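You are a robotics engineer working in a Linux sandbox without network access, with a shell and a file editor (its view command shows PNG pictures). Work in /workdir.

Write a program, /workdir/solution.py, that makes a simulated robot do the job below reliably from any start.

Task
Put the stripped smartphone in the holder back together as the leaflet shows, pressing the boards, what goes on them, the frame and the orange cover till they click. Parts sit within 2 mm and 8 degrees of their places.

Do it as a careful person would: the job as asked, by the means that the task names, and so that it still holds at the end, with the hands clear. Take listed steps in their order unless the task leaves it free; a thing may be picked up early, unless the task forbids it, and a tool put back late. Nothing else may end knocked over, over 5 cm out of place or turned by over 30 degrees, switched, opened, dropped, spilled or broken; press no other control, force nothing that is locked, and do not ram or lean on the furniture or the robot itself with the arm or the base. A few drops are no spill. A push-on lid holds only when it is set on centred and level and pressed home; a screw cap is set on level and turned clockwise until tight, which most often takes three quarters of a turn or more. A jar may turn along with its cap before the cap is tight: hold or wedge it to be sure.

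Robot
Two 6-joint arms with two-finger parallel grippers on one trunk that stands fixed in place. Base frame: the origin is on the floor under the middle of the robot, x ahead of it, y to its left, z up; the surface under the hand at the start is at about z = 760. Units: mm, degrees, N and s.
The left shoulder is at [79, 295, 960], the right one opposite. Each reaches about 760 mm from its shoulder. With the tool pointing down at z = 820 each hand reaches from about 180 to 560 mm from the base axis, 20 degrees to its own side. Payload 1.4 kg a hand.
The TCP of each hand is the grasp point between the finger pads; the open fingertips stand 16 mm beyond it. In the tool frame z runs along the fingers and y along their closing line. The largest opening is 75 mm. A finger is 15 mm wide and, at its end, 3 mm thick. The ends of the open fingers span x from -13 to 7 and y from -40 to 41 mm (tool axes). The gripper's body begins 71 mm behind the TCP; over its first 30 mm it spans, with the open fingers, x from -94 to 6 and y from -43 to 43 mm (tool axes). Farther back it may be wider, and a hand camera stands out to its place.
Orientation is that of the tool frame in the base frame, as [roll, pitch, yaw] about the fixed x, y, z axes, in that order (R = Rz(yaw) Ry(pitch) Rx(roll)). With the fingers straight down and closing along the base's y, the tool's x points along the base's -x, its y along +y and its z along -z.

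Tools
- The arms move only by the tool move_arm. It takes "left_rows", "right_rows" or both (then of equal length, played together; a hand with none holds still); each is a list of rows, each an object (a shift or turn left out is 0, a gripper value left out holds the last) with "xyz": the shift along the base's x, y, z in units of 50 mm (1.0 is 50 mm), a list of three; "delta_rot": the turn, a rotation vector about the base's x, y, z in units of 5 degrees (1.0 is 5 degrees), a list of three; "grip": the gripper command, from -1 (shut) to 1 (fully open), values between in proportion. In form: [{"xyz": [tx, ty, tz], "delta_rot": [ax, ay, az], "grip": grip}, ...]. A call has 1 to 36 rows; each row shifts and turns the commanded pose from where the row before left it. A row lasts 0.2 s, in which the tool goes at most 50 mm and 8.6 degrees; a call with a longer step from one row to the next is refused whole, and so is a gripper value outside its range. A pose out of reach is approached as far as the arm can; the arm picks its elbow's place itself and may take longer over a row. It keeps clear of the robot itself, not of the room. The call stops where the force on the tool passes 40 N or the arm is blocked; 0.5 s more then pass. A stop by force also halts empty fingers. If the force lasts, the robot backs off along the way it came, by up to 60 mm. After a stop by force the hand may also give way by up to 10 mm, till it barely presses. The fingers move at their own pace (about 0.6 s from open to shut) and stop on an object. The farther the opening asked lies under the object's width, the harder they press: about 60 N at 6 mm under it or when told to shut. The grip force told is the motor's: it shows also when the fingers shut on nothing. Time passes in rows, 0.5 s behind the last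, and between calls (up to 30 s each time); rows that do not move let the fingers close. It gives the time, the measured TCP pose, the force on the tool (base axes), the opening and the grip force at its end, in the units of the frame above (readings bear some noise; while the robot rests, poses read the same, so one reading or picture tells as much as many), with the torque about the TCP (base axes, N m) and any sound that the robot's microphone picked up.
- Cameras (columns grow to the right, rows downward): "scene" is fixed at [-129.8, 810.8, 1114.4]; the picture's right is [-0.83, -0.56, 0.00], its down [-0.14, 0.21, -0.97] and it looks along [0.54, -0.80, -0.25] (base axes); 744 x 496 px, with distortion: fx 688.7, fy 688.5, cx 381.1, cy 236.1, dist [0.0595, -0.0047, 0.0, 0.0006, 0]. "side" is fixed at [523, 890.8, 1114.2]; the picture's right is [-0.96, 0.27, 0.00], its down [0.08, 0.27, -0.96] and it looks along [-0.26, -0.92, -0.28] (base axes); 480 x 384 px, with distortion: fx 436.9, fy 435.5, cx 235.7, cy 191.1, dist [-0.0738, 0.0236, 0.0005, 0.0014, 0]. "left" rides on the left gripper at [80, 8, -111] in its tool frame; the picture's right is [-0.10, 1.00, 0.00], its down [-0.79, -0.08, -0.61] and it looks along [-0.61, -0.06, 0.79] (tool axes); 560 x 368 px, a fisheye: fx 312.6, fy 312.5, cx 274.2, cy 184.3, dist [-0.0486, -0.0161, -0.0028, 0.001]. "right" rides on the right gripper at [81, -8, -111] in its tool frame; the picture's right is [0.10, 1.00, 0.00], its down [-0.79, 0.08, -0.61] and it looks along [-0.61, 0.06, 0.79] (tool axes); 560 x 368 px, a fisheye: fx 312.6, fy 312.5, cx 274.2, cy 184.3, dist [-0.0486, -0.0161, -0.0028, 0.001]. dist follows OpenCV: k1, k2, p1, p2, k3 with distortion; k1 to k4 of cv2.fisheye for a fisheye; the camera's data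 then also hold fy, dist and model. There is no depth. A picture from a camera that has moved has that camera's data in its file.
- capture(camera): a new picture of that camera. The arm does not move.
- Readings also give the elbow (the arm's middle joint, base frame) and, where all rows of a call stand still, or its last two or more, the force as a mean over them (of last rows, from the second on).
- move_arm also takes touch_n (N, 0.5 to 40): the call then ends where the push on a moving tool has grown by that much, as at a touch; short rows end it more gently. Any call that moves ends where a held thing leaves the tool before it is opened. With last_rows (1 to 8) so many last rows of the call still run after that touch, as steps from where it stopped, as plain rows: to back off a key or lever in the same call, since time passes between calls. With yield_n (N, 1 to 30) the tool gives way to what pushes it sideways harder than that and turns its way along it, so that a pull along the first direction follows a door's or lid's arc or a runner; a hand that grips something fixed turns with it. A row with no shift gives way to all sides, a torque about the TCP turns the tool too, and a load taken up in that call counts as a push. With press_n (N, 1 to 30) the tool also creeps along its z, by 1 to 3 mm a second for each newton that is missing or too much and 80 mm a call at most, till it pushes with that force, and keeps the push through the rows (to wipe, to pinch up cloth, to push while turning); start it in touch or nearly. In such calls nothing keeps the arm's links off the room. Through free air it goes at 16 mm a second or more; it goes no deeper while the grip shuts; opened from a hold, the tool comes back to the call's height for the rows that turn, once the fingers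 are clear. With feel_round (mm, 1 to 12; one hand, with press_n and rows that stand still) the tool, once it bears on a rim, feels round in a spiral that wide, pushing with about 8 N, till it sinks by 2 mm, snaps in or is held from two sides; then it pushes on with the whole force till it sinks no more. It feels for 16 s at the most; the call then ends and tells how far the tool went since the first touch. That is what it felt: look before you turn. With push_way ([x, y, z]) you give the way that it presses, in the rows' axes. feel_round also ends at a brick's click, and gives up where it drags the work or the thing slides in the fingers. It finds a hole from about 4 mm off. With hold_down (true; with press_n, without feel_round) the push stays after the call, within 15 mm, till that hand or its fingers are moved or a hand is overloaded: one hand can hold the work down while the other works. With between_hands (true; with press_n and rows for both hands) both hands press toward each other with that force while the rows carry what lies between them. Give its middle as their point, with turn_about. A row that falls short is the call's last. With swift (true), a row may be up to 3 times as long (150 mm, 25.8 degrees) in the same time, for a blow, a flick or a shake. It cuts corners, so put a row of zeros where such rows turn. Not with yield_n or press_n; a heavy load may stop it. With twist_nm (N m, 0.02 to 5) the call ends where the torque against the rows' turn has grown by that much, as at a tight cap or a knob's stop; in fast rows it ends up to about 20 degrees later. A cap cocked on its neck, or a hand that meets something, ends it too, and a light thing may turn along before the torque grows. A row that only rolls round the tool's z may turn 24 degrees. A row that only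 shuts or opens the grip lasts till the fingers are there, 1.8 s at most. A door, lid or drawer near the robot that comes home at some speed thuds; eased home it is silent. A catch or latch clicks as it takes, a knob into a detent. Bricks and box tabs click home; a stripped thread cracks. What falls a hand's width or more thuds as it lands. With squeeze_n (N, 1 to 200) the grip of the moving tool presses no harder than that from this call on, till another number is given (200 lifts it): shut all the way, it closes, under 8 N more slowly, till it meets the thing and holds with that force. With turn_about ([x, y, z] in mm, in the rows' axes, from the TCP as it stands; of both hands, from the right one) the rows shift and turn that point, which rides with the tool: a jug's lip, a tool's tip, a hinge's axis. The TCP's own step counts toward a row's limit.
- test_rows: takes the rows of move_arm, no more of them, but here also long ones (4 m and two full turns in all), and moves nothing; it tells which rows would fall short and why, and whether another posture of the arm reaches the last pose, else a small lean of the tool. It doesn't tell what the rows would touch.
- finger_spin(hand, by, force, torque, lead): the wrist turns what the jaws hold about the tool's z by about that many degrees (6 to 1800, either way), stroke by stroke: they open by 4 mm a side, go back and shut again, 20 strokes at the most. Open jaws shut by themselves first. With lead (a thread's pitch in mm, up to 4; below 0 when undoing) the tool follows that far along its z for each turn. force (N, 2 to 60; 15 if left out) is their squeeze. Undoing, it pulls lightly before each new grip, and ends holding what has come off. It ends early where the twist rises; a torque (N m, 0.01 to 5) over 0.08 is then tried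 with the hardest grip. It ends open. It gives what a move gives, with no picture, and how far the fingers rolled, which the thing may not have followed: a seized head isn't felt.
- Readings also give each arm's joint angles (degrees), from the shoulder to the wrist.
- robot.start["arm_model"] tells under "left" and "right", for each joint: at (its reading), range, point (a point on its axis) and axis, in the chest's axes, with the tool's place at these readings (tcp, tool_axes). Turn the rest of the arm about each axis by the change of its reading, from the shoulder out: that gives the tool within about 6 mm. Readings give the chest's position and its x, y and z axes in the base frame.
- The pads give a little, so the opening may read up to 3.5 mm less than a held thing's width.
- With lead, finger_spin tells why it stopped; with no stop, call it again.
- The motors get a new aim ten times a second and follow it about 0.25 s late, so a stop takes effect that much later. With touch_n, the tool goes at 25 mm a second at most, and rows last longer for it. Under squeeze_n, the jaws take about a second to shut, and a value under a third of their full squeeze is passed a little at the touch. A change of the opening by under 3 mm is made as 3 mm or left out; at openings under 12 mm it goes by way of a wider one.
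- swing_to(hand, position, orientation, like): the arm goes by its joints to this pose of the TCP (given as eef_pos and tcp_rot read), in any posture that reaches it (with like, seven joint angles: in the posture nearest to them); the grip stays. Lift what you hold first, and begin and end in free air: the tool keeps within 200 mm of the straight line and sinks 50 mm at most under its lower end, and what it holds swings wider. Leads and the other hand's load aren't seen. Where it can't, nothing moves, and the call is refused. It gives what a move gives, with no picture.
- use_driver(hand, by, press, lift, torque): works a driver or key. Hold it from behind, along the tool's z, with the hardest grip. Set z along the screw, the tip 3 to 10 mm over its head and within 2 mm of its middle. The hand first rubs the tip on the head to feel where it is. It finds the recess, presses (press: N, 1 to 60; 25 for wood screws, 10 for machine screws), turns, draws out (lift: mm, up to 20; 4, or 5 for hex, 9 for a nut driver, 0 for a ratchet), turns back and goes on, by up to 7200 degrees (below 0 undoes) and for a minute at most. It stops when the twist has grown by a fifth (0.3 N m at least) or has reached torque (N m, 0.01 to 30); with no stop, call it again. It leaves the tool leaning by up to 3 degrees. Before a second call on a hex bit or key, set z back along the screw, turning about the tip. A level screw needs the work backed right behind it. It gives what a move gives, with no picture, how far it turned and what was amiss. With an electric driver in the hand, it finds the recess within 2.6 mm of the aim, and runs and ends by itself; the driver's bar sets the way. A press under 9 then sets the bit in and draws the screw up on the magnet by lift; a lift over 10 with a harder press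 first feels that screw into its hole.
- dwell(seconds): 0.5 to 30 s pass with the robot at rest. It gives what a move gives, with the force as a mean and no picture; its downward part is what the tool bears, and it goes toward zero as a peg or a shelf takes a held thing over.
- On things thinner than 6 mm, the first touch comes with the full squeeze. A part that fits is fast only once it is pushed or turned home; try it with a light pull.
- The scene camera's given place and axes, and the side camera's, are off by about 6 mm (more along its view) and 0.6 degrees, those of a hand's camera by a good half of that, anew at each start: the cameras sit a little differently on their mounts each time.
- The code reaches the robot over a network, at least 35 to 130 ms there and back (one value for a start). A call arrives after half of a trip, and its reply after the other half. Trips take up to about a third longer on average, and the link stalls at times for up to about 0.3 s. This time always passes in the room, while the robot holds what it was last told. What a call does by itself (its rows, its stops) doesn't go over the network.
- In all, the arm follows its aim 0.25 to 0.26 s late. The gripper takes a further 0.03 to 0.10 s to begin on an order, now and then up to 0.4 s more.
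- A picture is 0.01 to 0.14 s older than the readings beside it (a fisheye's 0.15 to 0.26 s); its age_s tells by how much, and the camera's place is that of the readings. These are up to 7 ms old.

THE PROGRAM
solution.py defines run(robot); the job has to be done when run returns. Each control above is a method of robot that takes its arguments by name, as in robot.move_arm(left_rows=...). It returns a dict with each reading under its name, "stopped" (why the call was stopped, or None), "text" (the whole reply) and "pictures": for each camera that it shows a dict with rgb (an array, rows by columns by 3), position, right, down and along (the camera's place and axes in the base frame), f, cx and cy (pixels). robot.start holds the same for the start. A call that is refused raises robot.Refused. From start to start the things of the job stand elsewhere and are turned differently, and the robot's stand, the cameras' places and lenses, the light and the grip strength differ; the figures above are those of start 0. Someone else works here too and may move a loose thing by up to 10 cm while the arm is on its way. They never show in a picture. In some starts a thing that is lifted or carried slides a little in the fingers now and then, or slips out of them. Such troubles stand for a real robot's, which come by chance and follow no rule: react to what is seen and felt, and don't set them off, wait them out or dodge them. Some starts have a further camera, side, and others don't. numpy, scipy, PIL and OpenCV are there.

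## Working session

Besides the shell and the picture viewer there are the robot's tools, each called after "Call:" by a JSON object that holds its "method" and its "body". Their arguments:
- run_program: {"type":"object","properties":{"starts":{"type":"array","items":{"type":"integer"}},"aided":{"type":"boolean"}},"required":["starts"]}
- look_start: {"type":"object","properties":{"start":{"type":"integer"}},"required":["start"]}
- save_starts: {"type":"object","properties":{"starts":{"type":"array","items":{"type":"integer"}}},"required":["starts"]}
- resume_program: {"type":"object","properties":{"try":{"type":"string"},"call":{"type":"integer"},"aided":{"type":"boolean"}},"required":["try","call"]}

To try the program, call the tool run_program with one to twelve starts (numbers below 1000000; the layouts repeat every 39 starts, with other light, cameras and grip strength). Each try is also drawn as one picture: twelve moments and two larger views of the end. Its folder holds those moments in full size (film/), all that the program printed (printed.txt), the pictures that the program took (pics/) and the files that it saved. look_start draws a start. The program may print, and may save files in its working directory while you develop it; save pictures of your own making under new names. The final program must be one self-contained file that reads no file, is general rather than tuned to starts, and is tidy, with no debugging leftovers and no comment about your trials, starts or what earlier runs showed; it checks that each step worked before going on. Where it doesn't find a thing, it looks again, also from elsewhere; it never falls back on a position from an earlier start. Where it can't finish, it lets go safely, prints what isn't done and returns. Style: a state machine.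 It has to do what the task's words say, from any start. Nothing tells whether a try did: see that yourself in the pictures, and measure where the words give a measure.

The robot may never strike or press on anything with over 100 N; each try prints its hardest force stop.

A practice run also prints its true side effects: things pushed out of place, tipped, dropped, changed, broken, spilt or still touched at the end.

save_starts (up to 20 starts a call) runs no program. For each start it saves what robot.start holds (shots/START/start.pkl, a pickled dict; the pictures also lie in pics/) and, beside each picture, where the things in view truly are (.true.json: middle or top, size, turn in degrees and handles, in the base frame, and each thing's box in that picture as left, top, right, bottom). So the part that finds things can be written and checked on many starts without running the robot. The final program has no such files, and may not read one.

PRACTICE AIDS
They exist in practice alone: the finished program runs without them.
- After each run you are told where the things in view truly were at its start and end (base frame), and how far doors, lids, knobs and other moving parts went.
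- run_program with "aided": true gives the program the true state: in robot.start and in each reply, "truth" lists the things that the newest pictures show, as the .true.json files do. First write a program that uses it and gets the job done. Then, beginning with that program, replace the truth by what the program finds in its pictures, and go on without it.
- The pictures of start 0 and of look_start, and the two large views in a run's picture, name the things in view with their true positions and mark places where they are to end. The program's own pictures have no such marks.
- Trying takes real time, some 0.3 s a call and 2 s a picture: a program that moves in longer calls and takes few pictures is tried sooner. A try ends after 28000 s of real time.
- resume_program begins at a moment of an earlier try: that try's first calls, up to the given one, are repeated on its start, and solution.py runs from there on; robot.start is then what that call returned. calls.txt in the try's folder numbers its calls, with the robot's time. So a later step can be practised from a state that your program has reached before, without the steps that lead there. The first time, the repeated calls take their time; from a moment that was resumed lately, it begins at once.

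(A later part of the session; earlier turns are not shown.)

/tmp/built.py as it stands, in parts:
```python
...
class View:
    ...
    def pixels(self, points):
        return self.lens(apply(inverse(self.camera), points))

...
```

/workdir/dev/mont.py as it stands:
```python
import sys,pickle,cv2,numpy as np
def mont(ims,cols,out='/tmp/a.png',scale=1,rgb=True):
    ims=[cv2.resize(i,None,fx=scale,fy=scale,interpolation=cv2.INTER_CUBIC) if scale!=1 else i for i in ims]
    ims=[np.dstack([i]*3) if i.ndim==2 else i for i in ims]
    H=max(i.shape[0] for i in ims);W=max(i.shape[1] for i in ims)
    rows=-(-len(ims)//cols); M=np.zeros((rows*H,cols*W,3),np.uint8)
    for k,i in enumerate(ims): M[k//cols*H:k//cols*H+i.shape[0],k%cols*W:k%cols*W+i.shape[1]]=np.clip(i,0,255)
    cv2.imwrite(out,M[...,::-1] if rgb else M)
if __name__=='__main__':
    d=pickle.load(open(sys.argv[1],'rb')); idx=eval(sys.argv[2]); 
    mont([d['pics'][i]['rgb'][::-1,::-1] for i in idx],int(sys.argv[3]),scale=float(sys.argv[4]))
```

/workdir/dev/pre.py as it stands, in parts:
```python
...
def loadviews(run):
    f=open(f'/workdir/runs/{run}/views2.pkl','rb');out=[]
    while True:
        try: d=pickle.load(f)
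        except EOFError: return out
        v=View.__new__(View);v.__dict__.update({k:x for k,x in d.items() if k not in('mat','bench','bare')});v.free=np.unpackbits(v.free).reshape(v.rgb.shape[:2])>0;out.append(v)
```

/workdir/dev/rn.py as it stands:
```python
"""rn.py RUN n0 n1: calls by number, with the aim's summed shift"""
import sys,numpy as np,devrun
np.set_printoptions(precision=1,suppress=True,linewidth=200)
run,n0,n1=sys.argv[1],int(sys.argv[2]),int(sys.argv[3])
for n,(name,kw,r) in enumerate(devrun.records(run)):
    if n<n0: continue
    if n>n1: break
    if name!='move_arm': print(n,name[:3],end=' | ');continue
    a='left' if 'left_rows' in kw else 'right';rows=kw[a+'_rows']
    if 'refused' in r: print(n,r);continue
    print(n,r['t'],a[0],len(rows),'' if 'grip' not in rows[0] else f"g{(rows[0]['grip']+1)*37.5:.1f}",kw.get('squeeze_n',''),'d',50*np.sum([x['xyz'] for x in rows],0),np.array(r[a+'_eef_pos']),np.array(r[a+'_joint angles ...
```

```bash
cd /workdir/dev; sed -n 1,125p src/25_parts.py; sed -n 270,284p src/70_job.py
```

```text
# ---------------------------------------------------------------- the parts
# A part's frame has its origin under its middle and, once it is seated, the mat frame's axes.

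class Paint(enum.Enum):
    """Red, green and blue in the light from above, with the mat as the standard; then how much it shines."""
    RED = (1.17, 0.5, 0.45, 0)
    AMBER = (1.3, 0.85, 0.5, 0.3)
    ORANGE = (1.43, 0.72, 0.38, 0)
    YELLOW = (1.33, 1.13, 0.53, 0)
    GREEN = (0.53, 0.77, 0.57, 0.9)
    BLUE = (0.55, 0.68, 1.0, 0.3)
    NAVY = (0.6, 0.66, 0.76, 0.9)
    BLACK = (0.39, 0.39, 0.42, 0.4)
    GLASS = (0.47, 0.45, 0.44, 1)
    GREY = (0.62, 0.64, 0.67, 0)
    MESH = (0.77, 0.74, 0.68, 0.25)
    WHITE = (1.52, 1.5, 1.42, 0)
    STEEL = (1.02, 1.0, 0.95, 0.5)
    SILVER = (1.55, 1.52, 1.45, 0.9)
    GOLD = (1.4, 1.17, 0.6, 1)

    @property
    def rgb(self):
        return np.array(self.value[:3])


@dataclass
class Shape:
    """A block, a disc or a flat patch on a part; one without paint is a hole."""
    size: tuple
    z: tuple
    paint: Paint
    at: tuple = (0.0, 0.0)
    corner: float = 0.0
    solid: bool = True

    def covers(self, points, margin=0.0):
        beyond = np.abs(points[:, :2] - self.at) - np.array(self.size) / 2 + self.corner
        return np.linalg.norm(np.maximum(beyond, 0), axis=1) + np.minimum(beyond.max(1), 0) < self.corner + margin

    def rim(self, gap):
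        """Points round its outline, and their outward normals."""
        flat, points, normals = np.array(self.size) / 2 - self.corner, [], []
        trim = 0 if self.corner else 0.9
        for normal in np.array([[1, 0], [0, 1], [-1, 0], [0, -1]]):
            across = normal[::-1] * [-1, 1]
            out, half = abs(flat @ normal), abs(flat @ across)
            if half > trim:
                for along in np.linspace(trim - half, half - trim, max(2, int(2 * half / gap))):
                    points.append((out + self.corner) * normal + along * across)
                    normals.append(normal)
            count = math.ceil(self.corner * math.pi / 2 / gap)
            for angle in (np.arange(count) + 0.5) * math.pi / 2 / max(count, 1):
                normals.append(normal * math.cos(angle) + across * math.sin(angle))
                points.append(out * normal + half * across + self.corner * normals[-1])
        return np.array(points) + self.at, np.column_stack([normals, np.zeros(len(normals))])

    def faces(self):
        """Its faces' outlines and normals, the top last."""
        corners = np.array([(1, 1), (-1, 1), (-1, -1), (1, -1), (1, 1)]) * (np.array(self.size) / 2 - self.corner) + self.at
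        ring = []
        for quarter, (a, b) in enumerate(zip(corners, corners[1:])):
            angles = (quarter + np.linspace(0, 1, 4 if self.corner else 1)[::-1]) * math.pi / 2
            arc = (a + self.corner * np.column_stack([np.cos(angles), np.sin(angles)]))[::-1]
            count = math.ceil(np.linalg.norm(b - a) / 20)
            ring += [*arc[:-1], *(arc[-1] + (b - a) * i / count for i in range(count))]
        low, high = (np.column_stack([ring, np.full(len(ring), z)]) for z in self.z)
        for i in range(len(ring)) if self.solid else ():
            yield np.array([low[i - 1], low[i], high[i], high[i - 1]]), unit(np.cross(low[i] - low[i - 1], UP))
        if self.solid:
            yield low, -UP
        yield high, UP


def patch(size, z, paint, at=(0.0, 0.0), corner=0.0):
    return Shape(size, (z, z), paint, at, corner, False)


def spot(width, z, paint, at=(0.0, 0.0)):
    return patch((width, width), z, paint, at, width / 2)


def socket(size, at, board):
    """The low wall round a seat on a board."""
    return [Shape((size[0] + 2.5, size[1] + 2.5), (2, 3.1), Paint.STEEL, at), patch(size, 2.85, board, at)]


@dataclass
class Grip:
    """Two opposite faces: their normal's axis, their middle, how far apart and how long and high they are."""
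    axis: int
    middle: tuple
    width: float
    length: float
    z: tuple
    floor: float        # the fingers stay this far over the part's underside at its seat
    cost: float = 0.0
    squeeze: float = 45.0
    seats: bool = True      # or it only serves to lay the part down elsewhere
    give: float = 1.5       # how much narrower the part may prove


class Guide(enum.Enum):
    """What leads a part into its seat; the value is the way to draw its low corner, outwards or inwards."""
    POCKET = 1
    NOTHING = 0
    LID = -1


class Part:
    """A part with its seat (on the phone or on a board), the height of the rim round that, and where to press it."""

    def __init__(self, name, shapes, seat, symmetry, rim, grips=None, floor=0.0, on=None, guide=Guide.POCKET,
                 clicks=True, press=(0, 0, 0), on_stand=False, thin=False, slack=2.6):
        self.name, self.shapes, self.symmetry, self.on, self.clicks = name, shapes, symmetry, on, clicks
        self.seat, self.rim, self.guide, self.on_stand = shift(*seat), rim, guide, on_stand
        self.press_at, self.press_opening = np.array(press[:2], float), press[2]
        solids = [shape for shape in shapes if shape.solid]
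        self.half = np.max([np.abs(s.at) + np.array(s.size) / 2 for s in solids], axis=0)
        self.height = max(s.z[1] for s in solids)
        self.radius = math.hypot(*self.half)
        self.small, self.long, self.shell = self.radius < 12, max(self.half) > 30, self.radius > 60
        self.tumbles, self.near_square = self.radius < 17, symmetry == 2 and np.ptp(self.half) < 0.6
        point = self.lost_at = apply(bench.poses.pop(part), part.middle) if part in bench.poses else self.lost_at
        if not viewpoints(self.arms, point):
            return self.shun(point)
        views = self.look_round(point, [], 3)
        rivals = [other for other in bench.parts if other.small and part.small and other is not part
                  and (other in self.doubtful or other not in bench.poses)]
        hidden, least = self.others([part, *rivals]), max(-0.05 - 0.05 * self.setbacks[part], -0.45) + 0.4 * (not part.tumbles)
        found = take_stock(views, [part, *rivals], hidden, [], [(least, True, 0.04)], point[:2])
        if part not in found or found[part].score < 0.2:
            found |= take_stock(views, [part], self.others([part]), [], [(0.4, True, 0.04)])
        for other, find in found.items():
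            log(f"  examined {other.name} {find.score:.2f} {find.level}", tw(find.pose))  # dev
            if other is part or find.score > 0.2:
                bench.note(other, fit_lying(views, other, find.pose))
                self.doubtful.add(other)
```

```bash
cd /workdir/dev; sed -n 97,222p ../runs/038_start330/log.txt | cut -c1-200 | grep -v "found [^v]"; sed -n 125,236p src/25_parts.py
```

```text
== PLAN vibration motor t 286.5 cpu 53
== EXAMINE vibration motor t 286.5 cpu 53
  examined vibration motor 0.13 -6.0 [  87.44 -231.25   -1.08   62.42  -79.04  -79.04]
== PLAN vibration motor t 302.7 cpu 55
  hold ('right', 0, 90, -5) 28.5 (0, 0) [-167.79  -18.73    4.92   80.93  -46.73  -46.73]
== PICK vibration motor t 302.7 cpu 58
  spot 0.24 [-2.3   0.   -0.96 -0.   17.36  0.  ]
  near share 0.29 like 0.47 [ 1.08  0.   -1.11 -0.    2.41 -0.  ]
  near share 0.34 like 0.46 [ 0.22  0.   -1.16  0.   -0.67  0.  ]
  at grasp 6 [ 0.27  0.06 -0.82 -0.35 -0.04 -0.5 ] [ 6.68 56.14 75.16  8.25 93.89  2.89]
  held share 0.47 like 0.21 [-0.05  2.93 -0.01 -0.06 -0.02  0.  ]
  shut -1.25 out -7.06 3.0
== LAY_DOWN vibration motor t 331.2 cpu 59
  opened 15.75 0.0 [1.41 0.73 0.96] {'snap': 0, 'pop': 0}
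== NEXT vibration motor t 350.1 cpu 59
== PLAN vibration motor t 350.1 cpu 59
== EXAMINE vibration motor t 350.1 cpu 59
  examined vibration motor 0.07 0.0 [-165.13  -12.69    4.92   83.74   39.     39.  ]
== PLAN vibration motor t 365.3 cpu 62
  hold ('right', 0, 90, -9) 14.2 (0, 0) [-167.79  -18.73    4.92   80.93  -46.73  -46.73]
== PICK vibration motor t 365.3 cpu 67
  spot 0.09 [-0.86  0.    0.02  0.   29.36 -0.  ]
  near share 0.30 like 0.35 [-0.36  0.    0.58 -0.   -0.87  0.  ]
  near share 0.38 like 0.30 [ 0.84 -0.   -0.93  0.    0.87 -0.  ]
  at grasp 3 [ 0.48  0.46 -0.38 -0.03 -0.05  0.56] [ 44.97  45.21  86.92  46.81  89.07 -97.99]
  missed -5.55 58.8 None
  not here [-165.18  -12.46    4.92]
== NEXT vibration motor t 394.0 cpu 68
== SURVEY vibration motor t 394.0 cpu 68
  found vibration motor 0.07 0.0 [  27.16 -145.89    4.92    3.67 -125.59 -125.59]
== NEXT vibration motor t 429.6 cpu 105
== PLAN vibration motor t 429.6 cpu 105
== EXAMINE vibration motor t 429.6 cpu 105
  not here [  27.02 -143.34    4.92]
== NEXT vibration motor t 473.0 cpu 107
== SURVEY vibration motor t 473.0 cpu 107
  found vibration motor -0.25 0.0 [-160.24  -14.56    4.92   60.62  -81.33  -81.33]
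== NEXT vibration motor t 507.0 cpu 139
== PLAN vibration motor t 507.0 cpu 139
== EXAMINE vibration motor t 507.0 cpu 139
  examined vibration motor 0.32 0.0 [-164.32  -15.95    4.92   26.64  112.46  112.46]
== PLAN vibration motor t 547.6 cpu 142
  hold ('left', 0, 90, -9) 14.2 (0, 0) [-167.79  -18.73    4.92   80.93  -46.73  -46.73]
== PICK vibration motor t 547.6 cpu 146
  spot 0.34 [-0.85 -0.   -0.29 -0.    4.02 -0.  ]
  near share 0.60 like 0.27 [ 0.75 -0.   -0.44  0.   -9.55  0.  ]
  near share 0.72 like 0.21 [-1.85  0.   -1.12 -0.    6.2  -0.  ]
  at grasp 2 [ 1.8  -0.44  0.05  0.18  0.06  6.05] [ 50.55  52.58  72.35  53.    92.14 -88.54]
  held share 0.72 like 0.47 [ 0.15  1.26 -0.01 -1.73  0.2   0.  ]
  shut -1.05 out 1.86 3.0
== LAY_DOWN vibration motor t 566.7 cpu 147
  opened 15.85 0.1 [-0.11  0.39  0.11] {'snap': 0, 'pop': 0}
== NEXT vibration motor t 584.1 cpu 147
== PLAN vibration motor t 584.1 cpu 147
== EXAMINE vibration motor t 584.1 cpu 147
  examined vibration motor 0.22 0.0 [-167.99  -15.84    4.92   78.76  -51.84  -51.84]
== PLAN vibration motor t 595.2 cpu 149
  hold ('left', 0, -90, 6) -0.6 (0, 0) [-170.    -20.      0.      0.     -0.     90.01]
== PICK vibration motor t 595.2 cpu 156
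  spot 0.53 [-0.06 -0.    0.   -0.    1.34  0.  ]
  near share 0.82 like 0.73 [ 0.4  -0.   -0.09 -0.    1.02  0.  ]
  near share 0.86 like 0.64 [-0.22 -0.    0.25 -0.    0.11  0.  ]
  at grasp 4 [-0.51 -0.37  0.51  0.05  0.26  0.31] [ 64.01  55.26  79.52  44.81 125.17 -87.32]
  held share 0.98 like 0.47 [ 0.01  0.25 -0.05 -0.48  0.09 -0.  ]
  shut -1.25 out -1.08 3.0
== LAY_DOWN vibration motor t 619.9 cpu 157
  opened 15.75 0.1 [ 0.02 -0.51  0.28] {'snap': 0, 'pop': 0}
== NEXT vibration motor t 638.0 cpu 157
== PLAN vibration motor t 638.0 cpu 157
== EXAMINE vibration motor t 638.0 cpu 157
  examined vibration motor 0.59 0.0 [-169.67  -20.33    0.      0.      0.     10.05]
== PLAN vibration motor t 649.7 cpu 159
  hold ('right', 0, -90, -3) -1.0 (0, 0) False
== PICK vibration motor t 649.7 cpu 159
  spot 1.12 [ 0.14  0.81 -0.    0.    0.    9.32]
  near share 1.00 like 0.67 [ 0.05  0.   -0.    0.    0.    0.  ]
  near share 1.00 like 0.62 [-0.01 -0.1  -0.    0.   -0.   -0.  ]
  at grasp 3 [ 0.95 -0.16  0.5   0.3   0.35 -0.09] [22.93 45.22 99.15 32.8  58.94 92.09]
  held share 0.99 like 0.30 [ 0.01 -0.1   0.16  1.14  0.01  0.  ]
  shut -1.25 out 2.9 3.0
== INSERT vibration motor t 673.9 cpu 160
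  q [ 12.52  68.82  43.55  59.2   60.4  102.42]
  held share 0.97 like 0.33 [ 0.03  0.   -0.32  0.69  0.02  0.  ]
  landed 4 [-0.02 -0.49  4.19] -> [ 0.37 -1.09 -0.01] yaw -0.6
  dragged 0 [-1.92  2.17]
  dragged 1 [2.23]
  cornered [-1. -1.] [ 0.47 -0.68 -1.59] yaw -0.6
  level [-0.79  0.18 -1.02  1.34  0.11  0.14]
  opened 8.85 0.0 [ 0.61 -0.6   0.5 ] {'snap': 0, 'pop': 0}
== CHECK vibration motor t 707.0 cpu 161
  fits [0.88 0.88 0.44 0.35 0.81] [-0.55  0.32  0.14  0.45 -1.99  0.  ]
  sight vibration motor score 0.88 [-0.61  0.25  0.01 -0.   -0.01  0.  ]
== NEXT vibration motor t 714.8 cpu 162
== AUDIT charging board t 714.8 cpu 162
  fits [0.51 0.51 0.4  0.3  0.48] [ 1.07 -0.12 -0.    0.6  -2.32 -2.36]
  sight headphone module score 0.51 [ 0.6  -0.17  0.01  0.01  0.   -1.02]
  fits [1.04 1.04 0.9  0.7  0.97] [ 0.96  0.27  0.16  0.53 -2.17 -2.81]
  sight selfie camera score 1.04 [ 0.74  0.21  0.03 -0.    0.   -1.53]
  fits [1.14 1.15 1.12 0.69 1.12] [ 0.92  0.19  0.08  0.88  0.14 -0.27]
  sight earpiece score 1.15 [ 0.81  0.13  0.02 -0.    0.01 -0.11]
  fits [0.49 0.52 0.27 0.04 0.47] [-0.57  0.14  0.18 -1.28 -2.04 15.  ]
  sight vibration motor score 0.52 [-0.6   0.28  0.02 -0.01 -0.01 -0.  ]
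== NEXT charging board t 727.0 cpu 163
        self.tumbles, self.near_square = self.radius < 17, symmetry == 2 and np.ptp(self.half) < 0.6
        self.shortfall = guide.value * np.minimum(slack, 0.52 * self.half)      # of its low corner, as it is set down
        self.thin = thin        # it doesn't stand out of the fingers far enough to be pressed home in them
        self.flimsy = thin and self.long
        self.middle = np.array([0, 0, self.height / 2])
        self.corners = np.array(list(itertools.product(*zip(-self.half, self.half), (0, self.height))))
        self.skirt = np.array([[*point, min(self.height, 3)] for point in Shape(2 * self.half, (0, 0), None).rim(1.5)[0]])
        self.stand = np.array([[*-np.maximum(self.half - 2.5, 3), -STAND_Z], [*np.maximum(self.half - 2.5, 3), -0.5]])
        self.stand_corners = np.array(list(itertools.product(*self.stand.T)))
        self.blocks = np.array([[[*(s.at + k * np.array(s.size) / 2), z] for k, z in zip((-1, 1), s.z)] for s in solids])
        self.grips = grips or [Grip(axis, (0, 0), 2 * self.half[axis], 2 * self.half[1 - axis], (0, self.height), floor)
                               for axis in (0, 1) if 2 * self.half[axis] < FULL_OPENING - 10]
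        self.edges = np.vstack([rows for shape in shapes for rows in self.edges_of(shape)])
        outlines, normals, self.paints = zip(*((*face, shape.paint) for shape in shapes for face in shape.faces()))
        self.points, self.normals = np.vstack(outlines), np.array(normals)
        self.starts = np.cumsum([0, *map(len, outlines)])       # where each face's outline begins among the points
        self.looks = np.array([paint.value if paint else (0, 0, 0, 0) for paint in self.paints])

    def edges_of(self, shape):
        points, outward = shape.rim(1.2 if self.radius < 20 else 2.0)
        below = [s.paint for s in self.shapes[:self.shapes.index(shape)] if s.covers(np.array([shape.at]))[0]]
        step = unit(shape.paint.rgb - below[-1].rgb) if below and shape.paint and below[-1] else ANY
        each = np.ones((len(points), 1))
        along = np.cross(UP, outward)
        body, facing = shape.solid and shape.z[0] == 0, outward - 0.25 * UP
        yield np.hstack([points, each * shape.z[1], along, -outward, each * step, each * UP, facing if body else each * UP])
        if body:
            yield np.hstack([points, each * shape.z[0], along, each * UP, each * ANY, facing, facing])
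            yield np.hstack([points, each * shape.z[0], along, -outward, each * ANY, each * -UP, each * -UP])

    def edges_from(self, eye):
        """The edges that the part itself doesn't hide from a place in its frame."""
        points = self.edges[:, None, :3]
        way = unit(eye - points) + 1e-9
        inset = np.array([0.5, 0.5, 0.3])
        a, b = (self.blocks[:, 0] + inset - points) / way, (self.blocks[:, 1] - inset - points) / way
        hidden = np.maximum(np.minimum(a, b).max(2), 0.6) < np.maximum(a, b).min(2)
        return self.edges[~hidden.any(1)]

    def turns(self):
        """The turns about its z that leave it as it is."""
        return [turn("z", 360 * i / self.symmetry) for i in range(self.symmetry)]

    def facings(self, odd):
        """The rotations that lay it upright each way round or, if it can tumble and odd ones are wanted, on any face."""
        if not self.speck(odd):
            return [turn("z", angle) for angle in range(0, 360 // self.symmetry, 90 if np.ptp(self.half) < 5 else 180)]
        return [np.eye(4)] + ([turn("x", 90), turn("x", 180)] + [turn("y", 90)] * (self.symmetry < 4 and self.small)) * odd

    def speck(self, odd):
        """Whether its outline tells too little of its bearing."""
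        return self.small or self.tumbles and odd


def make_parts():
    """The parts in the leaflet's order."""
    p = Paint
    loose = dict(rim=2.1, floor=3.0, clicks=False)
    logic = Part("logic board", [
        Shape((50, 34.5), (0, 2), p.NAVY), *socket((13.1, 15.2), (13.15, -7.85), p.NAVY),
        *socket((15.2, 14.2), (-11.5, -6.7), p.NAVY), *socket((10.2, 10.2), (12.0, 10.7), p.NAVY),
        *socket((12.2, 12.2), (-12.5, 10.2), p.NAVY),
        *[Shape((3.5, 12.05), (2, 6.55), p.STEEL, (x, 0.1)) for x in (-23.27, 23.27)]],
        (0, 30.7, FLOOR_Z), 1, 2.1, on_stand=True,
        grips=[Grip(0, (0, 0.1), 50, 12, (2, 6.5), 3.0)] + [Grip(1, (x, 0.1), 12, 3.5, (2, 6.5), 3.4, 3) for x in (-23.3, 23.3)])
    charging = Part("charging board", [
        Shape((28.1, 21.3), (0, 2), p.GREEN), *socket((12.2, 18.3), (-7.02, -0.36), p.GREEN),
        Shape((8.9, 6.85), (2, 5.55), p.SILVER, (6.15, -7.9))],
        (-5.6, -53.5, FLOOR_Z), 1, 2.1, on_stand=True, press=(-1, 2, 0),
        grips=[Grip(0, (6.15, -7.9), 9, 7, (2, 5.5), 3.3, 8), Grip(1, (6.15, -7.9), 7, 9, (2, 5.5), 2.7)])
    return [
        Part("headphone module", [Shape((7.9, 12.9), (0, 5.7), p.WHITE),
                                  *[patch((5.85, 1.55), 5.9, p.GOLD, (0, y)) for y in (-3.63, 0, 3.63)]],
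             (17, 57.8, FLOOR_Z), 2, **loose),
        Part("selfie camera", [Shape((9.1, 9.1), (0, 5.0), p.AMBER), spot(5.85, 5.25, p.GLASS)],
             (-17, 59.5, FLOOR_Z), 4, **loose),
        Part("earpiece", [Shape((13.95, 6.95), (0, 4.95), p.BLACK), patch((11.4, 4.9), 5.15, p.RED)],
             (0, 61, FLOOR_Z), 2, **loose),
        Part("vibration motor", [Shape((9.85, 9.85), (0, 5.1), p.SILVER, corner=4.925), spot(6.6, 5.25, p.BLUE)],
             (17.5, -55.5, FLOOR_Z), 12, **loose),
        charging, logic,
        Part("sim reader", [Shape((13.1, 15.1), (0, 3.7), p.WHITE), patch((7.9, 8.9), 3.9, p.RED),
                            patch((4.7, 5.3), 3.95, p.GOLD)],
             (13.15, -7.85, 2), 2, 1.6, floor=2.1, on=logic, on_stand=True, thin=True),
        Part("shield can", [Shape((15.0, 14.05), (0, 3.7), p.GOLD)],
             (-11.6, -8.2, 2), 2, 1.6, floor=2.1, on=logic, on_stand=True, thin=True),
        Part("wide camera", [Shape((10, 10), (0, 5.85), p.BLACK), spot(5.8, 6.5, p.BLUE), spot(2.8, 6.5, p.GLASS)],
             (12.0, 10.7, 2), 4, 1.6, floor=2.8, on=logic),
        Part("main camera", [Shape((11.9, 11.9), (0, 6.75), p.SILVER), spot(9.65, 7.15, p.GLASS)],
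             (-12.5, 10.2, 2), 4, 1.6, floor=3.4, on=logic),
        Part("loudspeaker", [Shape((11.9, 18), (0, 5.2), p.GREY), patch((8.5, 13.3), 5.6, p.MESH)],
             (-6.7, -0.6, 2), 2, 1.6, on=charging,      # a finger beside the charging socket is apt to wedge
             grips=[Grip(0, (0, 0), 11.9, 18, (0, 5.2), 2.8, 6), Grip(1, (0, 0), 18, 11.9, (0, 5.2), 2.8)]),
        Part("battery", [Shape((48, 52), (0, 5.85), p.WHITE), patch((48, 4.4), 5.9, p.YELLOW, (0, 23.8))],
             (0, -15.1, FLOOR_Z), 1, **loose),
        Part("link strip", [Shape((7.2, 60.2), (4.3, 5.27), p.AMBER),
                            *[Shape((6.3, 5.1), (0, 5.55), p.SILVER, (0, y)) for y in (-33.33, 33.33)]],
             (1.4, -14.7, FLOOR_Z + 2), 2, 2.8, guide=Guide.NOTHING, press=(0, 0, 64),
             thin=True, grips=[Grip(0, (0, 0), 7, 30, (4.3, 5.3), floor, cost, 20) for floor, cost in ((1.8, 0), (3.2, 4), (3.9, 6))]),
        Part("connector clip", [Shape((18.6, 9.1), (1.4, 2.35), p.STEEL),
                                *[Shape((5.6, 8.9), (0, 3.6), p.STEEL, (x, 0)) for x in (-12.1, 12.1)],
                                *[spot(1.85, 3.7, p.BLACK, (x, 0)) for x in (-12.0, 12.0)]],
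             (1.4, -11.7, 5.7), 2, 0.8, on=logic, guide=Guide.NOTHING, on_stand=True,
             grips=[Grip(0, (0, 0), 29.8, 8.9, (0, 3.6), 1.0)] + [Grip(1, (x, 0), 8.9, 5.6, (0, 3.6), 0.4, 1) for x in (-12.1, 12.1)]),
        Part("mid frame", [Shape((55.6, 137), (0, 10.5), p.GREY, corner=7.2), patch((53, 53.9), 10.5, None, (0, -14.95)),
                           patch((36.6, 13.4), 10.7, p.WHITE, (0, 23.66)), spot(10.7, 10.5, None, (-12.5, 40.75)),
                           spot(8.7, 10.5, None, (12.1, 41.25))],
             (0, 0, FLOOR_Z), 1, 4.0, press=(0, -13, 66), slack=1.5,
             grips=[Grip(0, (0, 0), 55.6, 137, (0, 10.5), 4.0), Grip(1, (0, 40.25), 56.5, 20, (9, 10.5), 4.0, 6, seats=False)]),
        Part("rear cover", [Shape((59.05, 140), (0, 10.3), p.ORANGE, corner=9.3),
                            patch((41.9, 17.9), 10.7, p.BLACK, (0, 40.73), 5.2)],
             (0, 0, FLOOR_Z + 1), 1, 7.0, floor=4.0, guide=Guide.LID, press=(0, 0, 40), slack=1.9)]
```

```bash
cd /workdir/dev; grep -n "motor\|^== AUDIT" ../runs/038_start330/log.txt | sed -n 45,120p | cut -c1-160; cat hv.py | head -40
```

```text
211:  sight vibration motor score 0.88 [-0.61  0.25  0.01 -0.   -0.01  0.  ]
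212:== NEXT vibration motor t 714.8 cpu 162
213:== AUDIT charging board t 714.8 cpu 162
221:  sight vibration motor score 0.52 [-0.6   0.28  0.02 -0.01 -0.01 -0.  ]
515:== AUDIT link strip t 1645.8 cpu 205
523:  sight vibration motor score -0.23 [ 0.08  0.13  0.02 -0.   -0.    0.  ]
525:  sight vibration motor score -0.17 [ 0.04  0.19  0.03 -0.01 -0.    0.  ]
527:  sight vibration motor score -0.13 [ 0.04  0.19  0.03 -0.01 -0.    0.  ]
529:  sight vibration motor score 0.01 [ 0.04  0.19  0.03 -0.01 -0.    0.  ]
530:== CHECK vibration motor t 1671.4 cpu 213
532:  sight vibration motor score -0.11 [-0.13  0.03 -0.03 -0.01 -0.   -0.  ]
534:  sight vibration motor score -0.14 [-0.1   0.18 -0.   -0.02 -0.01  0.  ]
536:  sight vibration motor score -0.13 [-0.1   0.18 -0.   -0.02 -0.01  0.  ]
538:  sight vibration motor score 0.02 [-0.1   0.18 -0.   -0.02 -0.01  0.  ]
539:== EXAMINE vibration motor t 1697.2 cpu 220
541:== NEXT vibration motor t 1710.8 cpu 223
542:== SURVEY vibration motor t 1710.8 cpu 223
547:  found vibration motor -0.30 0.0 [-10.39 -85.93   0.     0.     0.    -3.35]
548:== CHECK vibration motor t 1745.2 cpu 238
550:  sight vibration motor score -0.00 [-0.3  -0.06 -0.02 -0.   -0.01 -0.  ]
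552:  sight vibration motor score -0.20 [-0.11  0.2   0.01 -0.   -0.01  0.  ]
554:  sight vibration motor score -0.17 [-0.11  0.2   0.01 -0.   -0.01  0.  ]
556:  sight vibration motor score 0.08 [-51.81 -37.31  -6.08 -37.42  30.69  94.98]
557:== EXAMINE vibration motor t 1777.3 cpu 245
558:  examined vibration motor -0.33 0.0 [-11.07 -86.91   0.     0.     0.     6.7 ]
559:== PLAN vibration motor t 1795.5 cpu 248
560:SKIP vibration motor
561:== NEXT vibration motor t 1795.5 cpu 252
681:END t 2155.2 cpu 278.53 setbacks {'vibration motor': 9, 'shield can': 4}
"""hv.py RUN x y n..: views cropped round a point of the phone"""
from pre import *
from mont import mont
V={v.n:v for v in loadviews(sys.argv[1])};p=np.array([float(sys.argv[2]),float(sys.argv[3]),23.]);ims=[]
for a in sys.argv[4:]:
    v=V[int(a)];c=v.pixels(p[None])[0];s=np.linalg.norm(v.eye-p)/312*1;k=7*s
    im=cv2.warpAffine(np.clip(v.rgb*1.3,0,255).astype(np.uint8),np.array([[k,0,150-k*c[0]],[0,k,150-k*c[1]]]),(300,300),flags=cv2.INTER_CUBIC)
    cv2.circle(im,(150,150),2,(0,255,0),-1);cv2.putText(im,a,(2,13),0,.5,(255,255,0),1);ims.append(im)
mont(ims,6)
```

```bash
cd /workdir/dev; cat bv.py | head -30; python - <<'E'
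from pre import *
V=loadviews('038_start330')
p=np.array([17.5,-55.5,23.])
out=[]
for v in V:
    c=v.pixels(p[None])[0]; d=np.linalg.norm(v.eye-p)
    if 20<c[0]<540 and 20<c[1]<348 and d<230 and v.free[int(c[1]),int(c[0])]:
        out.append((v.n,getattr(v,'state',None),round(d)))
print(out)
E
```

```text
"""bv.py RUN x y n0 n1: all views that show a point of the bench"""
from pre import *
from mont import mont
p=np.array([float(sys.argv[2]),float(sys.argv[3]),3.]);ims=[]
for v in loadviews(sys.argv[1]):
    if not int(sys.argv[4])<=v.n<=int(sys.argv[5]): continue
    c=v.pixels(p[None])[0]
    if not(0<c[0]<560 and 0<c[1]<368): continue
    d=np.linalg.norm(v.eye-p);k=3*d/312
    im=cv2.warpAffine(np.clip(v.rgb*1.3,0,255).astype(np.uint8),np.array([[k,0,130-k*c[0]],[0,k,130-k*c[1]]]),(260,260),flags=cv2.INTER_CUBIC)
    cv2.circle(im,(130,130),40,(0,255,0),1);cv2.putText(im,f"{v.n} d{d:.0f} el{math.asin((v.eye-p)[2]/d)/DEG:.0f}",(2,13),0,.5,(255,255,0),1);ims.append(im)
mont(ims[:21],7)
[(27, None, 221), (77, None, 201), (79, None, 146), (82, None, 136), (92, None, 136), (94, None, 136), (97, None, 217), (100, None, 219), (105, None, 216), (112, None, 214), (115, None, 211), (120, None, 218), (134, None, 225), (154, None, 205), (158, None, 209), (160, None, 207), (167, None, 203), (170, None, 199), (175, None, 206), (257, None, 219), (262, None, 159), (264, None, 199), (289, None, 221), (384, None, 173), (386, None, 174), (388, None, 206), (392, None, 172), (394, None, 169), (396, None, 167), (399, None, 160), (402, None, 158), (404, None, 158), (557, None, 173), (560, None, 177), (566, None, 175), (582, None, 176), (586, None, 170), (590, None, 169), (604, None, 171), (608, None, 169), (615, None, 165), (621, None, 168), (631, None, 168), (642, None, 171), (646, None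, 173), (651, None, 170), (663, None, 164), (666, None, 166), (671, None, 176), (675, None, 200), (702, None, 194), (705, None, 192), (710, None, 189), (726, None, 189), (729, None, 194), (737, None, 189), (745, None, 193), (754, None, 186), (759, None, 185), (772, None, 185), (775, None, 186), (780, None, 193), (787, None, 142), (790, None, 215), (793, None, 215), (799, None, 214), (808, None, 211), (810, None, 210), (814, None, 209), (823, None, 100), (827, None, 96), (829, None, 96), (832, None, 190), (834, None, 187), (842, None, 187), (849, None, 186), (861, None, 187), (867, None, 187), (870, None, 186), (875, None, 193), (879, None, 157), (934, None, 200), (936, None, 216), (1044, None, 171), (1063, None, 172), (1067, None, 168), (1073, None, 165), (1080, None, 167), (1083, None, 166), (1088, None, 173), (1090, None, 151), (1094, None, 207), (1096, None, 172), (1098, None, 172), (1100, None, 173), (1103, None, 177), (1105, None, 176), (1107, None, 171), (1109, None, 170), (1112, None, 177), (1114, None, 175), (1116, None, 176), (1118, None, 173), (1143, None, 219), (1147, None, 172), (1150, None, 177), (1152, None, 173), (1154, None, 196), (1156, None, 194), (1158, None, 173), (1175, None, 120), (1177, None, 115), (1183, None, 111), (1188, None, 122), (1190, None, 173), (1192, None, 173), (1202, None, 172), (1204, None, 149), (1212, None, 177), (1214, None, 152), (1216, None, 171), (1222, None, 201), (1225, None, 192), (1229, None, 185), (1231, None, 185), (1273, None, 165), (1275, None, 110)]
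```

```bash
cd /workdir/dev; python hv.py 038_start330 17.5 -55.5 384 392 399 404 557 566 586 608 631 651 671 702 729 754 780 787 810 823 829 842 861 879 1044 1063; grep -n "^== \|SKIP" ../runs/038_start330/log.txt | sed -n 66,140p | cut -d' ' -f2-7 | tr '\n' ';'
```

```text
NEXT charging board t 783.9 cpu;PLAN logic board t 783.9 cpu;PICK logic board t 783.9 cpu;INSERT logic board t 839.2 cpu;CHECK logic board t 903.4 cpu;NEXT logic board t 903.4 cpu;PLAN sim reader t 903.4 cpu;PICK sim reader t 903.4 cpu;INSERT sim reader t 925.3 cpu;CHECK sim reader t 1054.2 cpu;PRESS sim reader t 1059.9 cpu;CHECK sim reader t 1071.8 cpu;NEXT sim reader t 1071.8 cpu;PLAN shield can t 1071.8 cpu;PICK shield can t 1071.8 cpu;INSERT shield can t 1099.3 cpu;CHECK shield can t 1187.6 cpu;PLAN shield can t 1204.3 cpu;PICK shield can t 1204.3 cpu;RECOVER shield can t 1230.5 cpu;CHECK shield can t 1232.3 cpu;PLAN shield can t 1236.9 cpu;PICK shield can t 1236.9 cpu;PLAN shield can t 1252.4 cpu;PICK shield can t 1252.4 cpu;INSERT shield can t 1273.1 cpu;CHECK shield can t 1323.5 cpu;PRESS shield can t 1329.8 cpu;CHECK shield can t 1344.1 cpu;NEXT shield can t 1344.1 cpu;PLAN wide camera t 1344.1 cpu;PICK wide camera t 1344.1 cpu;INSERT wide camera t 1367.7 cpu;CHECK wide camera t 1412.0 cpu;PRESS wide camera t 1419.9 cpu;CHECK wide camera t 1435.0 cpu;NEXT wide camera t 1435.0 cpu;PLAN main camera t 1435.0 cpu;PICK main camera t 1435.0 cpu;INSERT main camera t 1454.7 cpu;CHECK main camera t 1500.8 cpu;NEXT main camera t 1500.8 cpu;PLAN loudspeaker t 1500.8 cpu 194;PICK loudspeaker t 1500.8 cpu 195;INSERT loudspeaker t 1521.2 cpu 198;CHECK loudspeaker t 1588.3 cpu 199;NEXT loudspeaker t 1588.3 cpu 199;PLAN battery t 1588.3 cpu 199;PICK battery t 1588.3 cpu 201;INSERT battery t 1609.9 cpu 203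;CHECK battery t 1640.5 cpu 204;NEXT battery t 1645.8 cpu 205;AUDIT link strip t 1645.8 cpu;CHECK vibration motor t 1671.4 cpu;EXAMINE vibration motor t 1697.2 cpu;NEXT vibration motor t 1710.8 cpu;SURVEY vibration motor t 1710.8 cpu;CHECK vibration motor t 1745.2 cpu;EXAMINE vibration motor t 1777.3 cpu;PLAN vibration motor t 1795.5 cpu;vibration motor;NEXT vibration motor t 1795.5 cpu;PLAN link strip t 1795.5 cpu;PICK link strip t 1795.5 cpu;INSERT link strip t 1830.5 cpu;CHECK link strip t 1847.2 cpu;RUB link strip t 1853.0 cpu;CHECK link strip t 1866.5 cpu;RUB link strip t 1871.4 cpu;CHECK link strip t 1881.9 cpu;PRESS link strip t 1887.9 cpu;CHECK link strip t 1900.6 cpu;NEXT link strip t 1900.6 cpu;PLAN connector clip t 1900.6 cpu;PICK connector clip t 1900.6 cpu;
```

View /tmp/a.png

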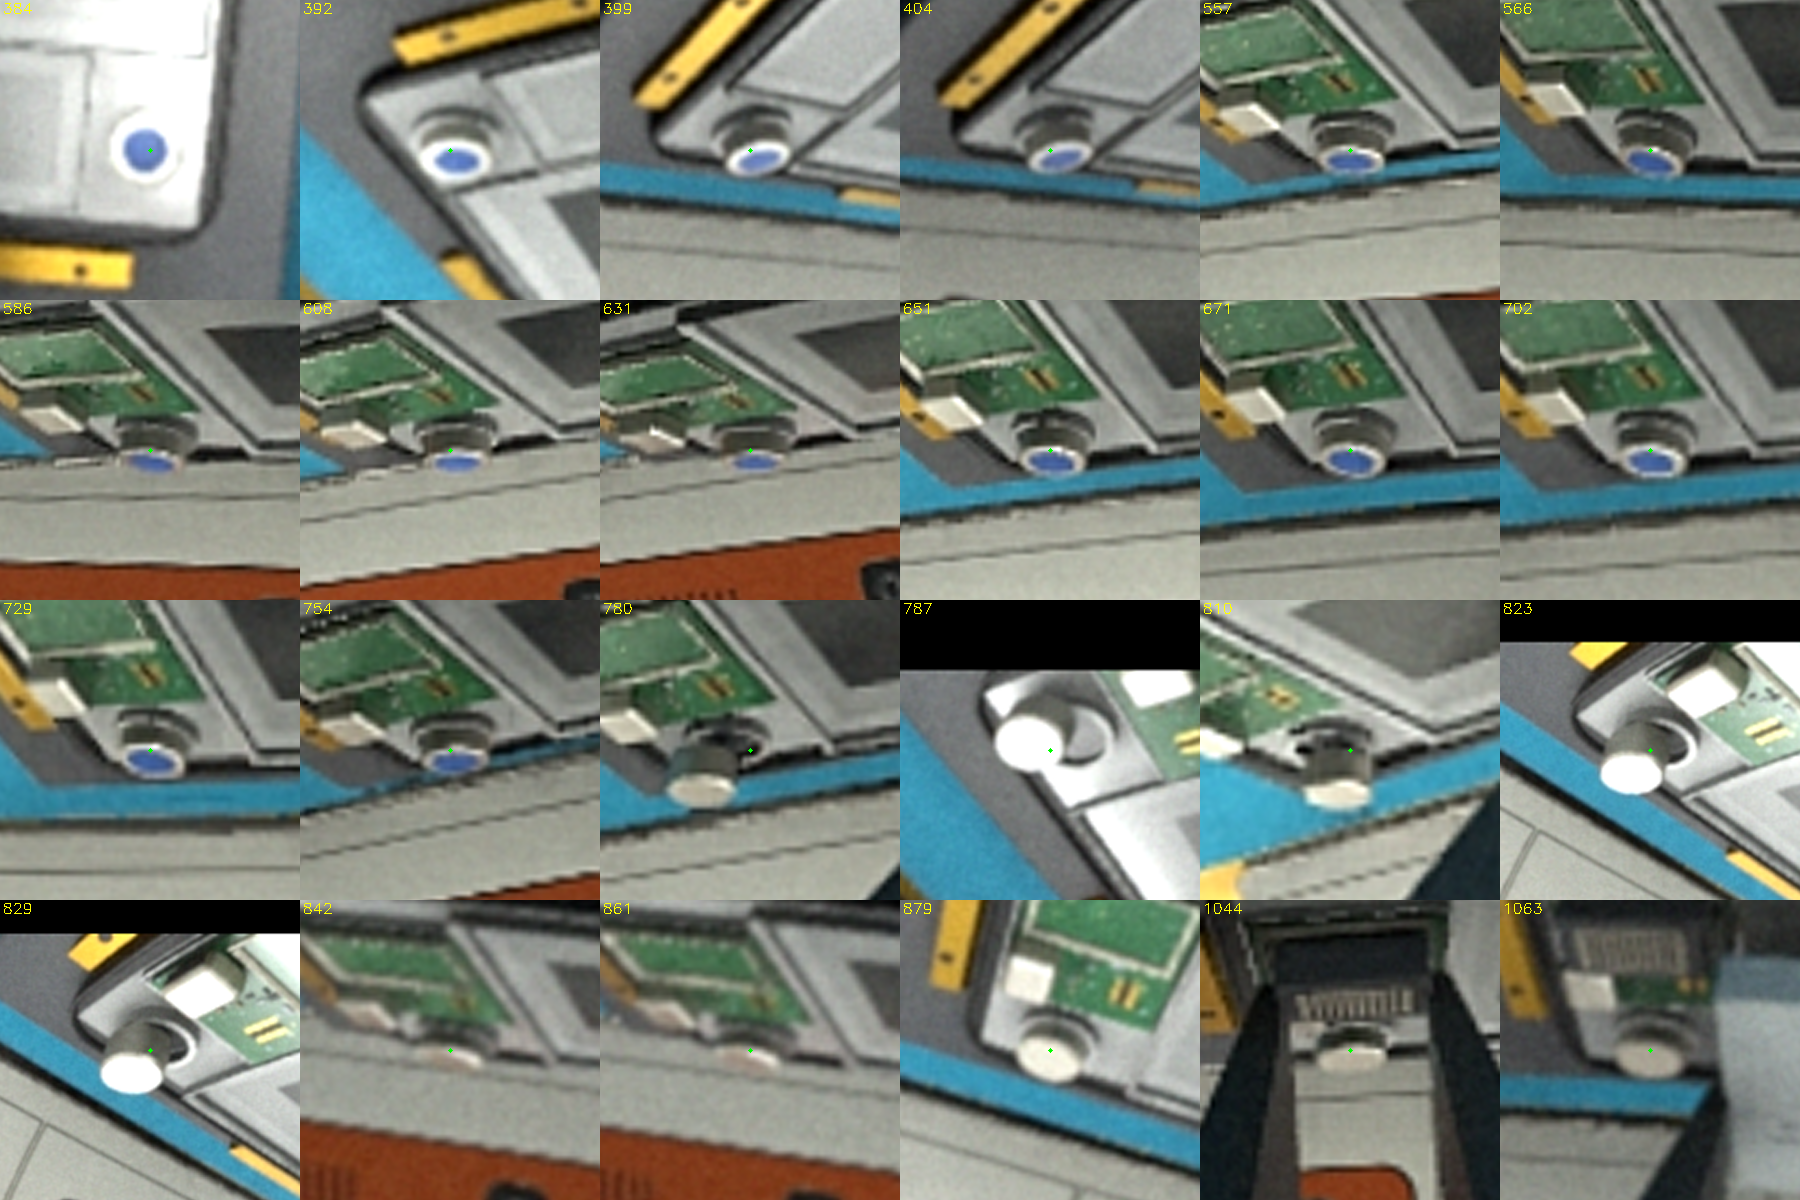

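```bash
cd /workdir/dev; awk '/^== PICK shield can t 1071/,/^== PICK shield can t 1204/' ../runs/038_start330/log.txt | cut -c1-170; python rn.py 038_start330 750 782 | head -50
```

```text
== PICK shield can t 1071.8 cpu 179
  spot 0.78 [ 0.23 -0.47  0.    0.    0.   -2.68]
  near share 0.92 like 0.64 [ 0.62  0.21 -0.    0.   -0.   -0.75]
  near share 0.90 like 0.64 [-0.01 -0.43  0.    0.   -0.01  1.44]
  at grasp 2 [0.12 0.4  0.05 0.72 0.21 1.34] [ 31.63  24.88 122.46   4.11 106.67  24.71]
  held share 0.87 like 0.13 [ 0.   -0.07  1.55 -0.32 -0.92  0.42]
  shut -1.05 out 0.39 2.1
  near share 0.93 like 0.62 [ 0.33 -0.22  0.    0.   -0.    0.61]
  at grasp 1 [-0.18  0.47 -0.27  0.68  0.1   0.93] [ 31.7   24.88 122.43   4.1  106.99  25.6 ]
  held share 0.68 like 0.13 [ 0.    0.02  1.94 -0.23 -0.28  0.24]
  shut -1.25 out 0.43 2.1
  near share 0.92 like 0.63 [ 0.07 -0.6   0.    0.   -0.   -1.13]
  at grasp 0 [-0.13  0.38 -0.51  0.16  0.11 -0.05] [ 31.68  24.85 122.45   4.09 106.94  25.58]
  held share 0.70 like 0.13 [ 0.   -0.02  1.9  -0.38 -0.36  0.43]
  shut -1.25 out 0.64 2.1
== INSERT shield can t 1099.3 cpu 181
  q [ 34.29  56.87  57.45  37.13 108.18  28.16]
  held share 0.76 like 0.21 [-0.    0.05 -0.   -0.59 -0.2   0.57]
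  settled 0.79
  landed 3 [-0.81 -0.3   2.73] -> [-1.02 -1.24 -0.3 ] yaw 0.3
  dragged 0 [0.9  1.5  1.79 2.33 3.2 ]
  dragged 1 [-2.71 -2.19 -0.88 -0.16  0.74  1.28  1.49  2.11]
  cornered [-1.  1.] [-1.36 -2.34 -0.24] yaw 0.3
  held share 0.77 like 0.24 [-0.01  0.07 -0.12 -0.35  0.28  0.35]
  landed 4 [-0.47  0.16  3.28] -> [ 2.29 -1.42  1.81] yaw -0.2
  landed 2 [-1.17  0.29  4.11] -> [-0.71  0.61  2.55] yaw -0.3
  slid 1 [-0.52  0.81  1.44  5.97] [-3.65  5.97]
  held share 0.76 like 0.25 [ 0.04  0.05  0.01 -0.1   0.11  0.06]
  landed 3 [-0.41 -0.05  3.86] -> [ 0.1  -1.06  0.16] yaw -0.4
  dragged 0 [-0.86  0.16  0.29  1.01  1.74  2.09  2.59  3.17]
  dragged 1 [1.12 1.65]
  cornered [-1. -1.] [-1.69 -1.34 -0.34] yaw -0.2
  level [ 1.68  1.25  0.2   1.42 -1.11  0.11]
  opened 8.85 0.1 [0.3  3.86 0.89] {'snap': 3, 'pop': 0}
== CHECK shield can t 1187.6 cpu 183
  fits [ 0.04  0.35  0.35  0.26 -0.05] [-1.06  7.32  2.33 -2.54  2.72  1.53]
  sight shield can score 0.35 [-1.06  7.32  2.33 -2.54  2.72  1.53]
  fits [-0.11  0.33  0.22  0.19 -0.12] [ -2.34   8.06   4.26   6.57   7.47 -16.8 ]
  sight shield can score 0.33 [ -2.34   8.06   4.26   6.57   7.47 -16.8 ]
== PLAN shield can t 1204.3 cpu 184
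  hold ('left', 1, 0, 4) -0.5 (0, 0) [-150.  -20.    0.    0.    0.    0.]
== PICK shield can t 1204.3 cpu 185
750 1154.7 l 2   d [0.3 5.4 1.9] [545.3  12.1 813.6] [ 32.1  60.5  52.6  42.1 101.7  27.6] F [ 1.3 -3.4  2.5] w 13.0 42.2  
751 1156.5 l 6   d [ 11.8 -29.2  23.9] [545.6  10.3 820.2] [ 32.2  60.1  52.   42.8 101.6  27.7] F [ 3.8 -1.7  0.9] w 13.0 42.1  
752 1159.5 l 12   d [ 1.8 -4.6  1. ] [546.5   9.4 819.7] [ 36.5  58.1  58.7  35.2 116.   25.5] F [-2.   1.5 -0.4] w 13.0 42.1  
753 1160.7 l 3   d [ 0.7 -2.6  0.3] [549.    5.6 821.6] [ 36.7  58.5  57.6  35.2 116.1  25.5] F [ 0.9 -0.2  0.1] w 13.0 42.6  
754 cap | 755 1162.3 l 4   d [-3.6 -2.2 -2.7] [543.9   5.8 814.9] [ 37.2  58.1  60.   33.6 116.8  25.6] F [-1.8  1.7 -1.1] w 13.0 42.1  
756 1163.5 l 3   d [ 1.1 -1.7  2.2] [546.3   2.6 819.8] [ 37.3  57.9  59.5  33.4 116.9  25.6] F [-0.1  0.7 -0.5] w 13.0 42.3  
757 1164.7 l 3   d [-0.6  0.5 -1.3] [545.5   3.3 818.7] [ 37.3  57.9  59.7  33.3 116.9  25.6] F [ 3.4 -2.   0.2] w 13.0 42.2  
758 1166.2 l 5   d [-0.1 -0.  -7.3] [545.8   2.5 814.8] [ 37.4  58.3  60.   32.5 116.9  25.7] F [-0.5  1.4  1.4] w 13.0 42.1  
759 cap | 760 1167.3 l 2   d [-12.7   6.2 -18.8] [544.9   1.4 813.5] [ 37.5  58.3  60.1  32.5 116.9  25.8] F [-1.6  0.8  3.1] w 13.0 41.3  
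761 1168.2 l 2   d [-10.9   0.4  -4.4] [544.1   1.1 813.6] [ 37.5  58.3  60.1  32.6 116.6  25.8] F [ 4.9 -2.5  3.5] w 13.0 42.0  
762 1169.3 l 2   d [-4.2 -0.3  0.9] [543.1   1.  812.8] [ 37.5  58.3  60.2  32.6 116.6  25.8] F [-2.8  5.1  1.4] w 13.0 41.9  
763 1170.3 l 2   d [-4.2 -0.3  0.8] [543.    0.6 813.2] [ 37.5  58.2  60.3  32.6 116.5  25.8] F [ 3.9 -0.8  0.9] w 12.8 41.6  
764 1171.2 l 2   d [-4.8  0.2 -1.3] [542.4   0.8 813.2] [ 37.6  58.2  60.2  32.9 116.4  25.8] F [ 4.2 -1.   1.4] w 12.8 41.8  
765 1172.2 l 2   d [-5.1  0.5 -2.4] [541.7   0.6 812.9] [ 37.6  58.2  60.2  33.  116.4  25.9] F [5.8 0.  2.2] w 12.8 41.7  
766 1173.2 l 2   d [-5.2  0.5 -2.3] [541.4   0.5 812.8] [ 37.6  58.2  60.2  33.1 116.4  25.9] F [ 7.7 -1.2  1.8] w 12.8 42.1  
767 1174.1 l 2   d [-5.2  0.6 -2.2] [540.9   0.5 812.5] [ 37.7  58.2  60.2  33.1 116.3  25.9] F [ 7.8 -0.8  2.3] w 12.8 42.4  
768 1175.1 l 2   d [-5.2  0.6 -2.1] [540.4   0.5 812.2] [ 37.7  58.2  60.3  33.2 116.3  25.9] F [3.7 3.6 1. ] w 12.8 41.6  
769 1176.3 l 3   d [ 33.3 -15.4   9.1] [543.   -0.1 813.3] [ 37.6  58.2  60.2  32.6 116.5  26. ] F [1.2 2.5 3.7] w 12.8 41.8  
770 1177.2 l 2   d [-0.  -6.   1.1] [543.   -0.6 813.4] [ 37.6  58.3  60.1  32.6 116.4  26.1] F [1.1 3.2 2.9] w 12.8 42.0  
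771 1178.2 l 2   d [-0.2  4.7 -1. ] [543.   -0.4 813.3] [ 37.6  58.3  60.1  32.7 116.5  26. ] F [1.1 2.7 2.2] w 12.8 42.1  
772 cap | 773 1180.5 l 8   d [-22.   -2.3 -26.7] [543.8  -0.3 810.5] [ 35.8  59.6  56.7  36.3 110.4  26.9] F [-1.5  5.5  7.2] w 12.8 41.3  
774 1181.6 l 3   d [29.  22.5 17.6] [546.6   4.7 811. ] [ 35.3  59.6  56.5  36.5 110.7  26.8] F [-3.7  2.3  4. ] w 12.8 42.0  
775 cap | 776 1183.7 l 7   d [17.  -8.9 24.2] [547.    3.8 812.8] [ 35.4  59.6  56.3  36.7 111.1  26.9] F [ 1.5 -0.2  2.1] w 12.8 41.5  
777 1185.5 l 5 g23.1 10 d [0. 0. 0.] [547.3   7.7 813.7] [ 35.4  59.5  56.3  37.1 111.8  26.5] F [ 1.2 -0.3  2.4] w 22.9 0.1  
778 1187.6 l 8   d [ 2.3  1.9 27.7] [546.2   8.6 827.4] [ 35.4  58.9  54.1  40.4 112.   26.5] F [ 0.5  1.6 -0.3] w 22.9 0.1  
779 1189.8 l 7 g60.6 45 d [0. 0. 0.] [546.6   8.3 827.8] [ 35.4  58.9  54.1  40.3 112.   26.5] F [-0.3  0.7 -1.1] w 60.8 0.0  
780 cap | 781 1193.1 l 13 g75.0  d [-4.4  9.9 10.2] [542.9  15.1 841.3] [ 28.4  54.4  58.7  40.2  73.9 -36.2] F [ 1.6 -1.3  0. ] w 74.9 0.0  
782 cap | 
```

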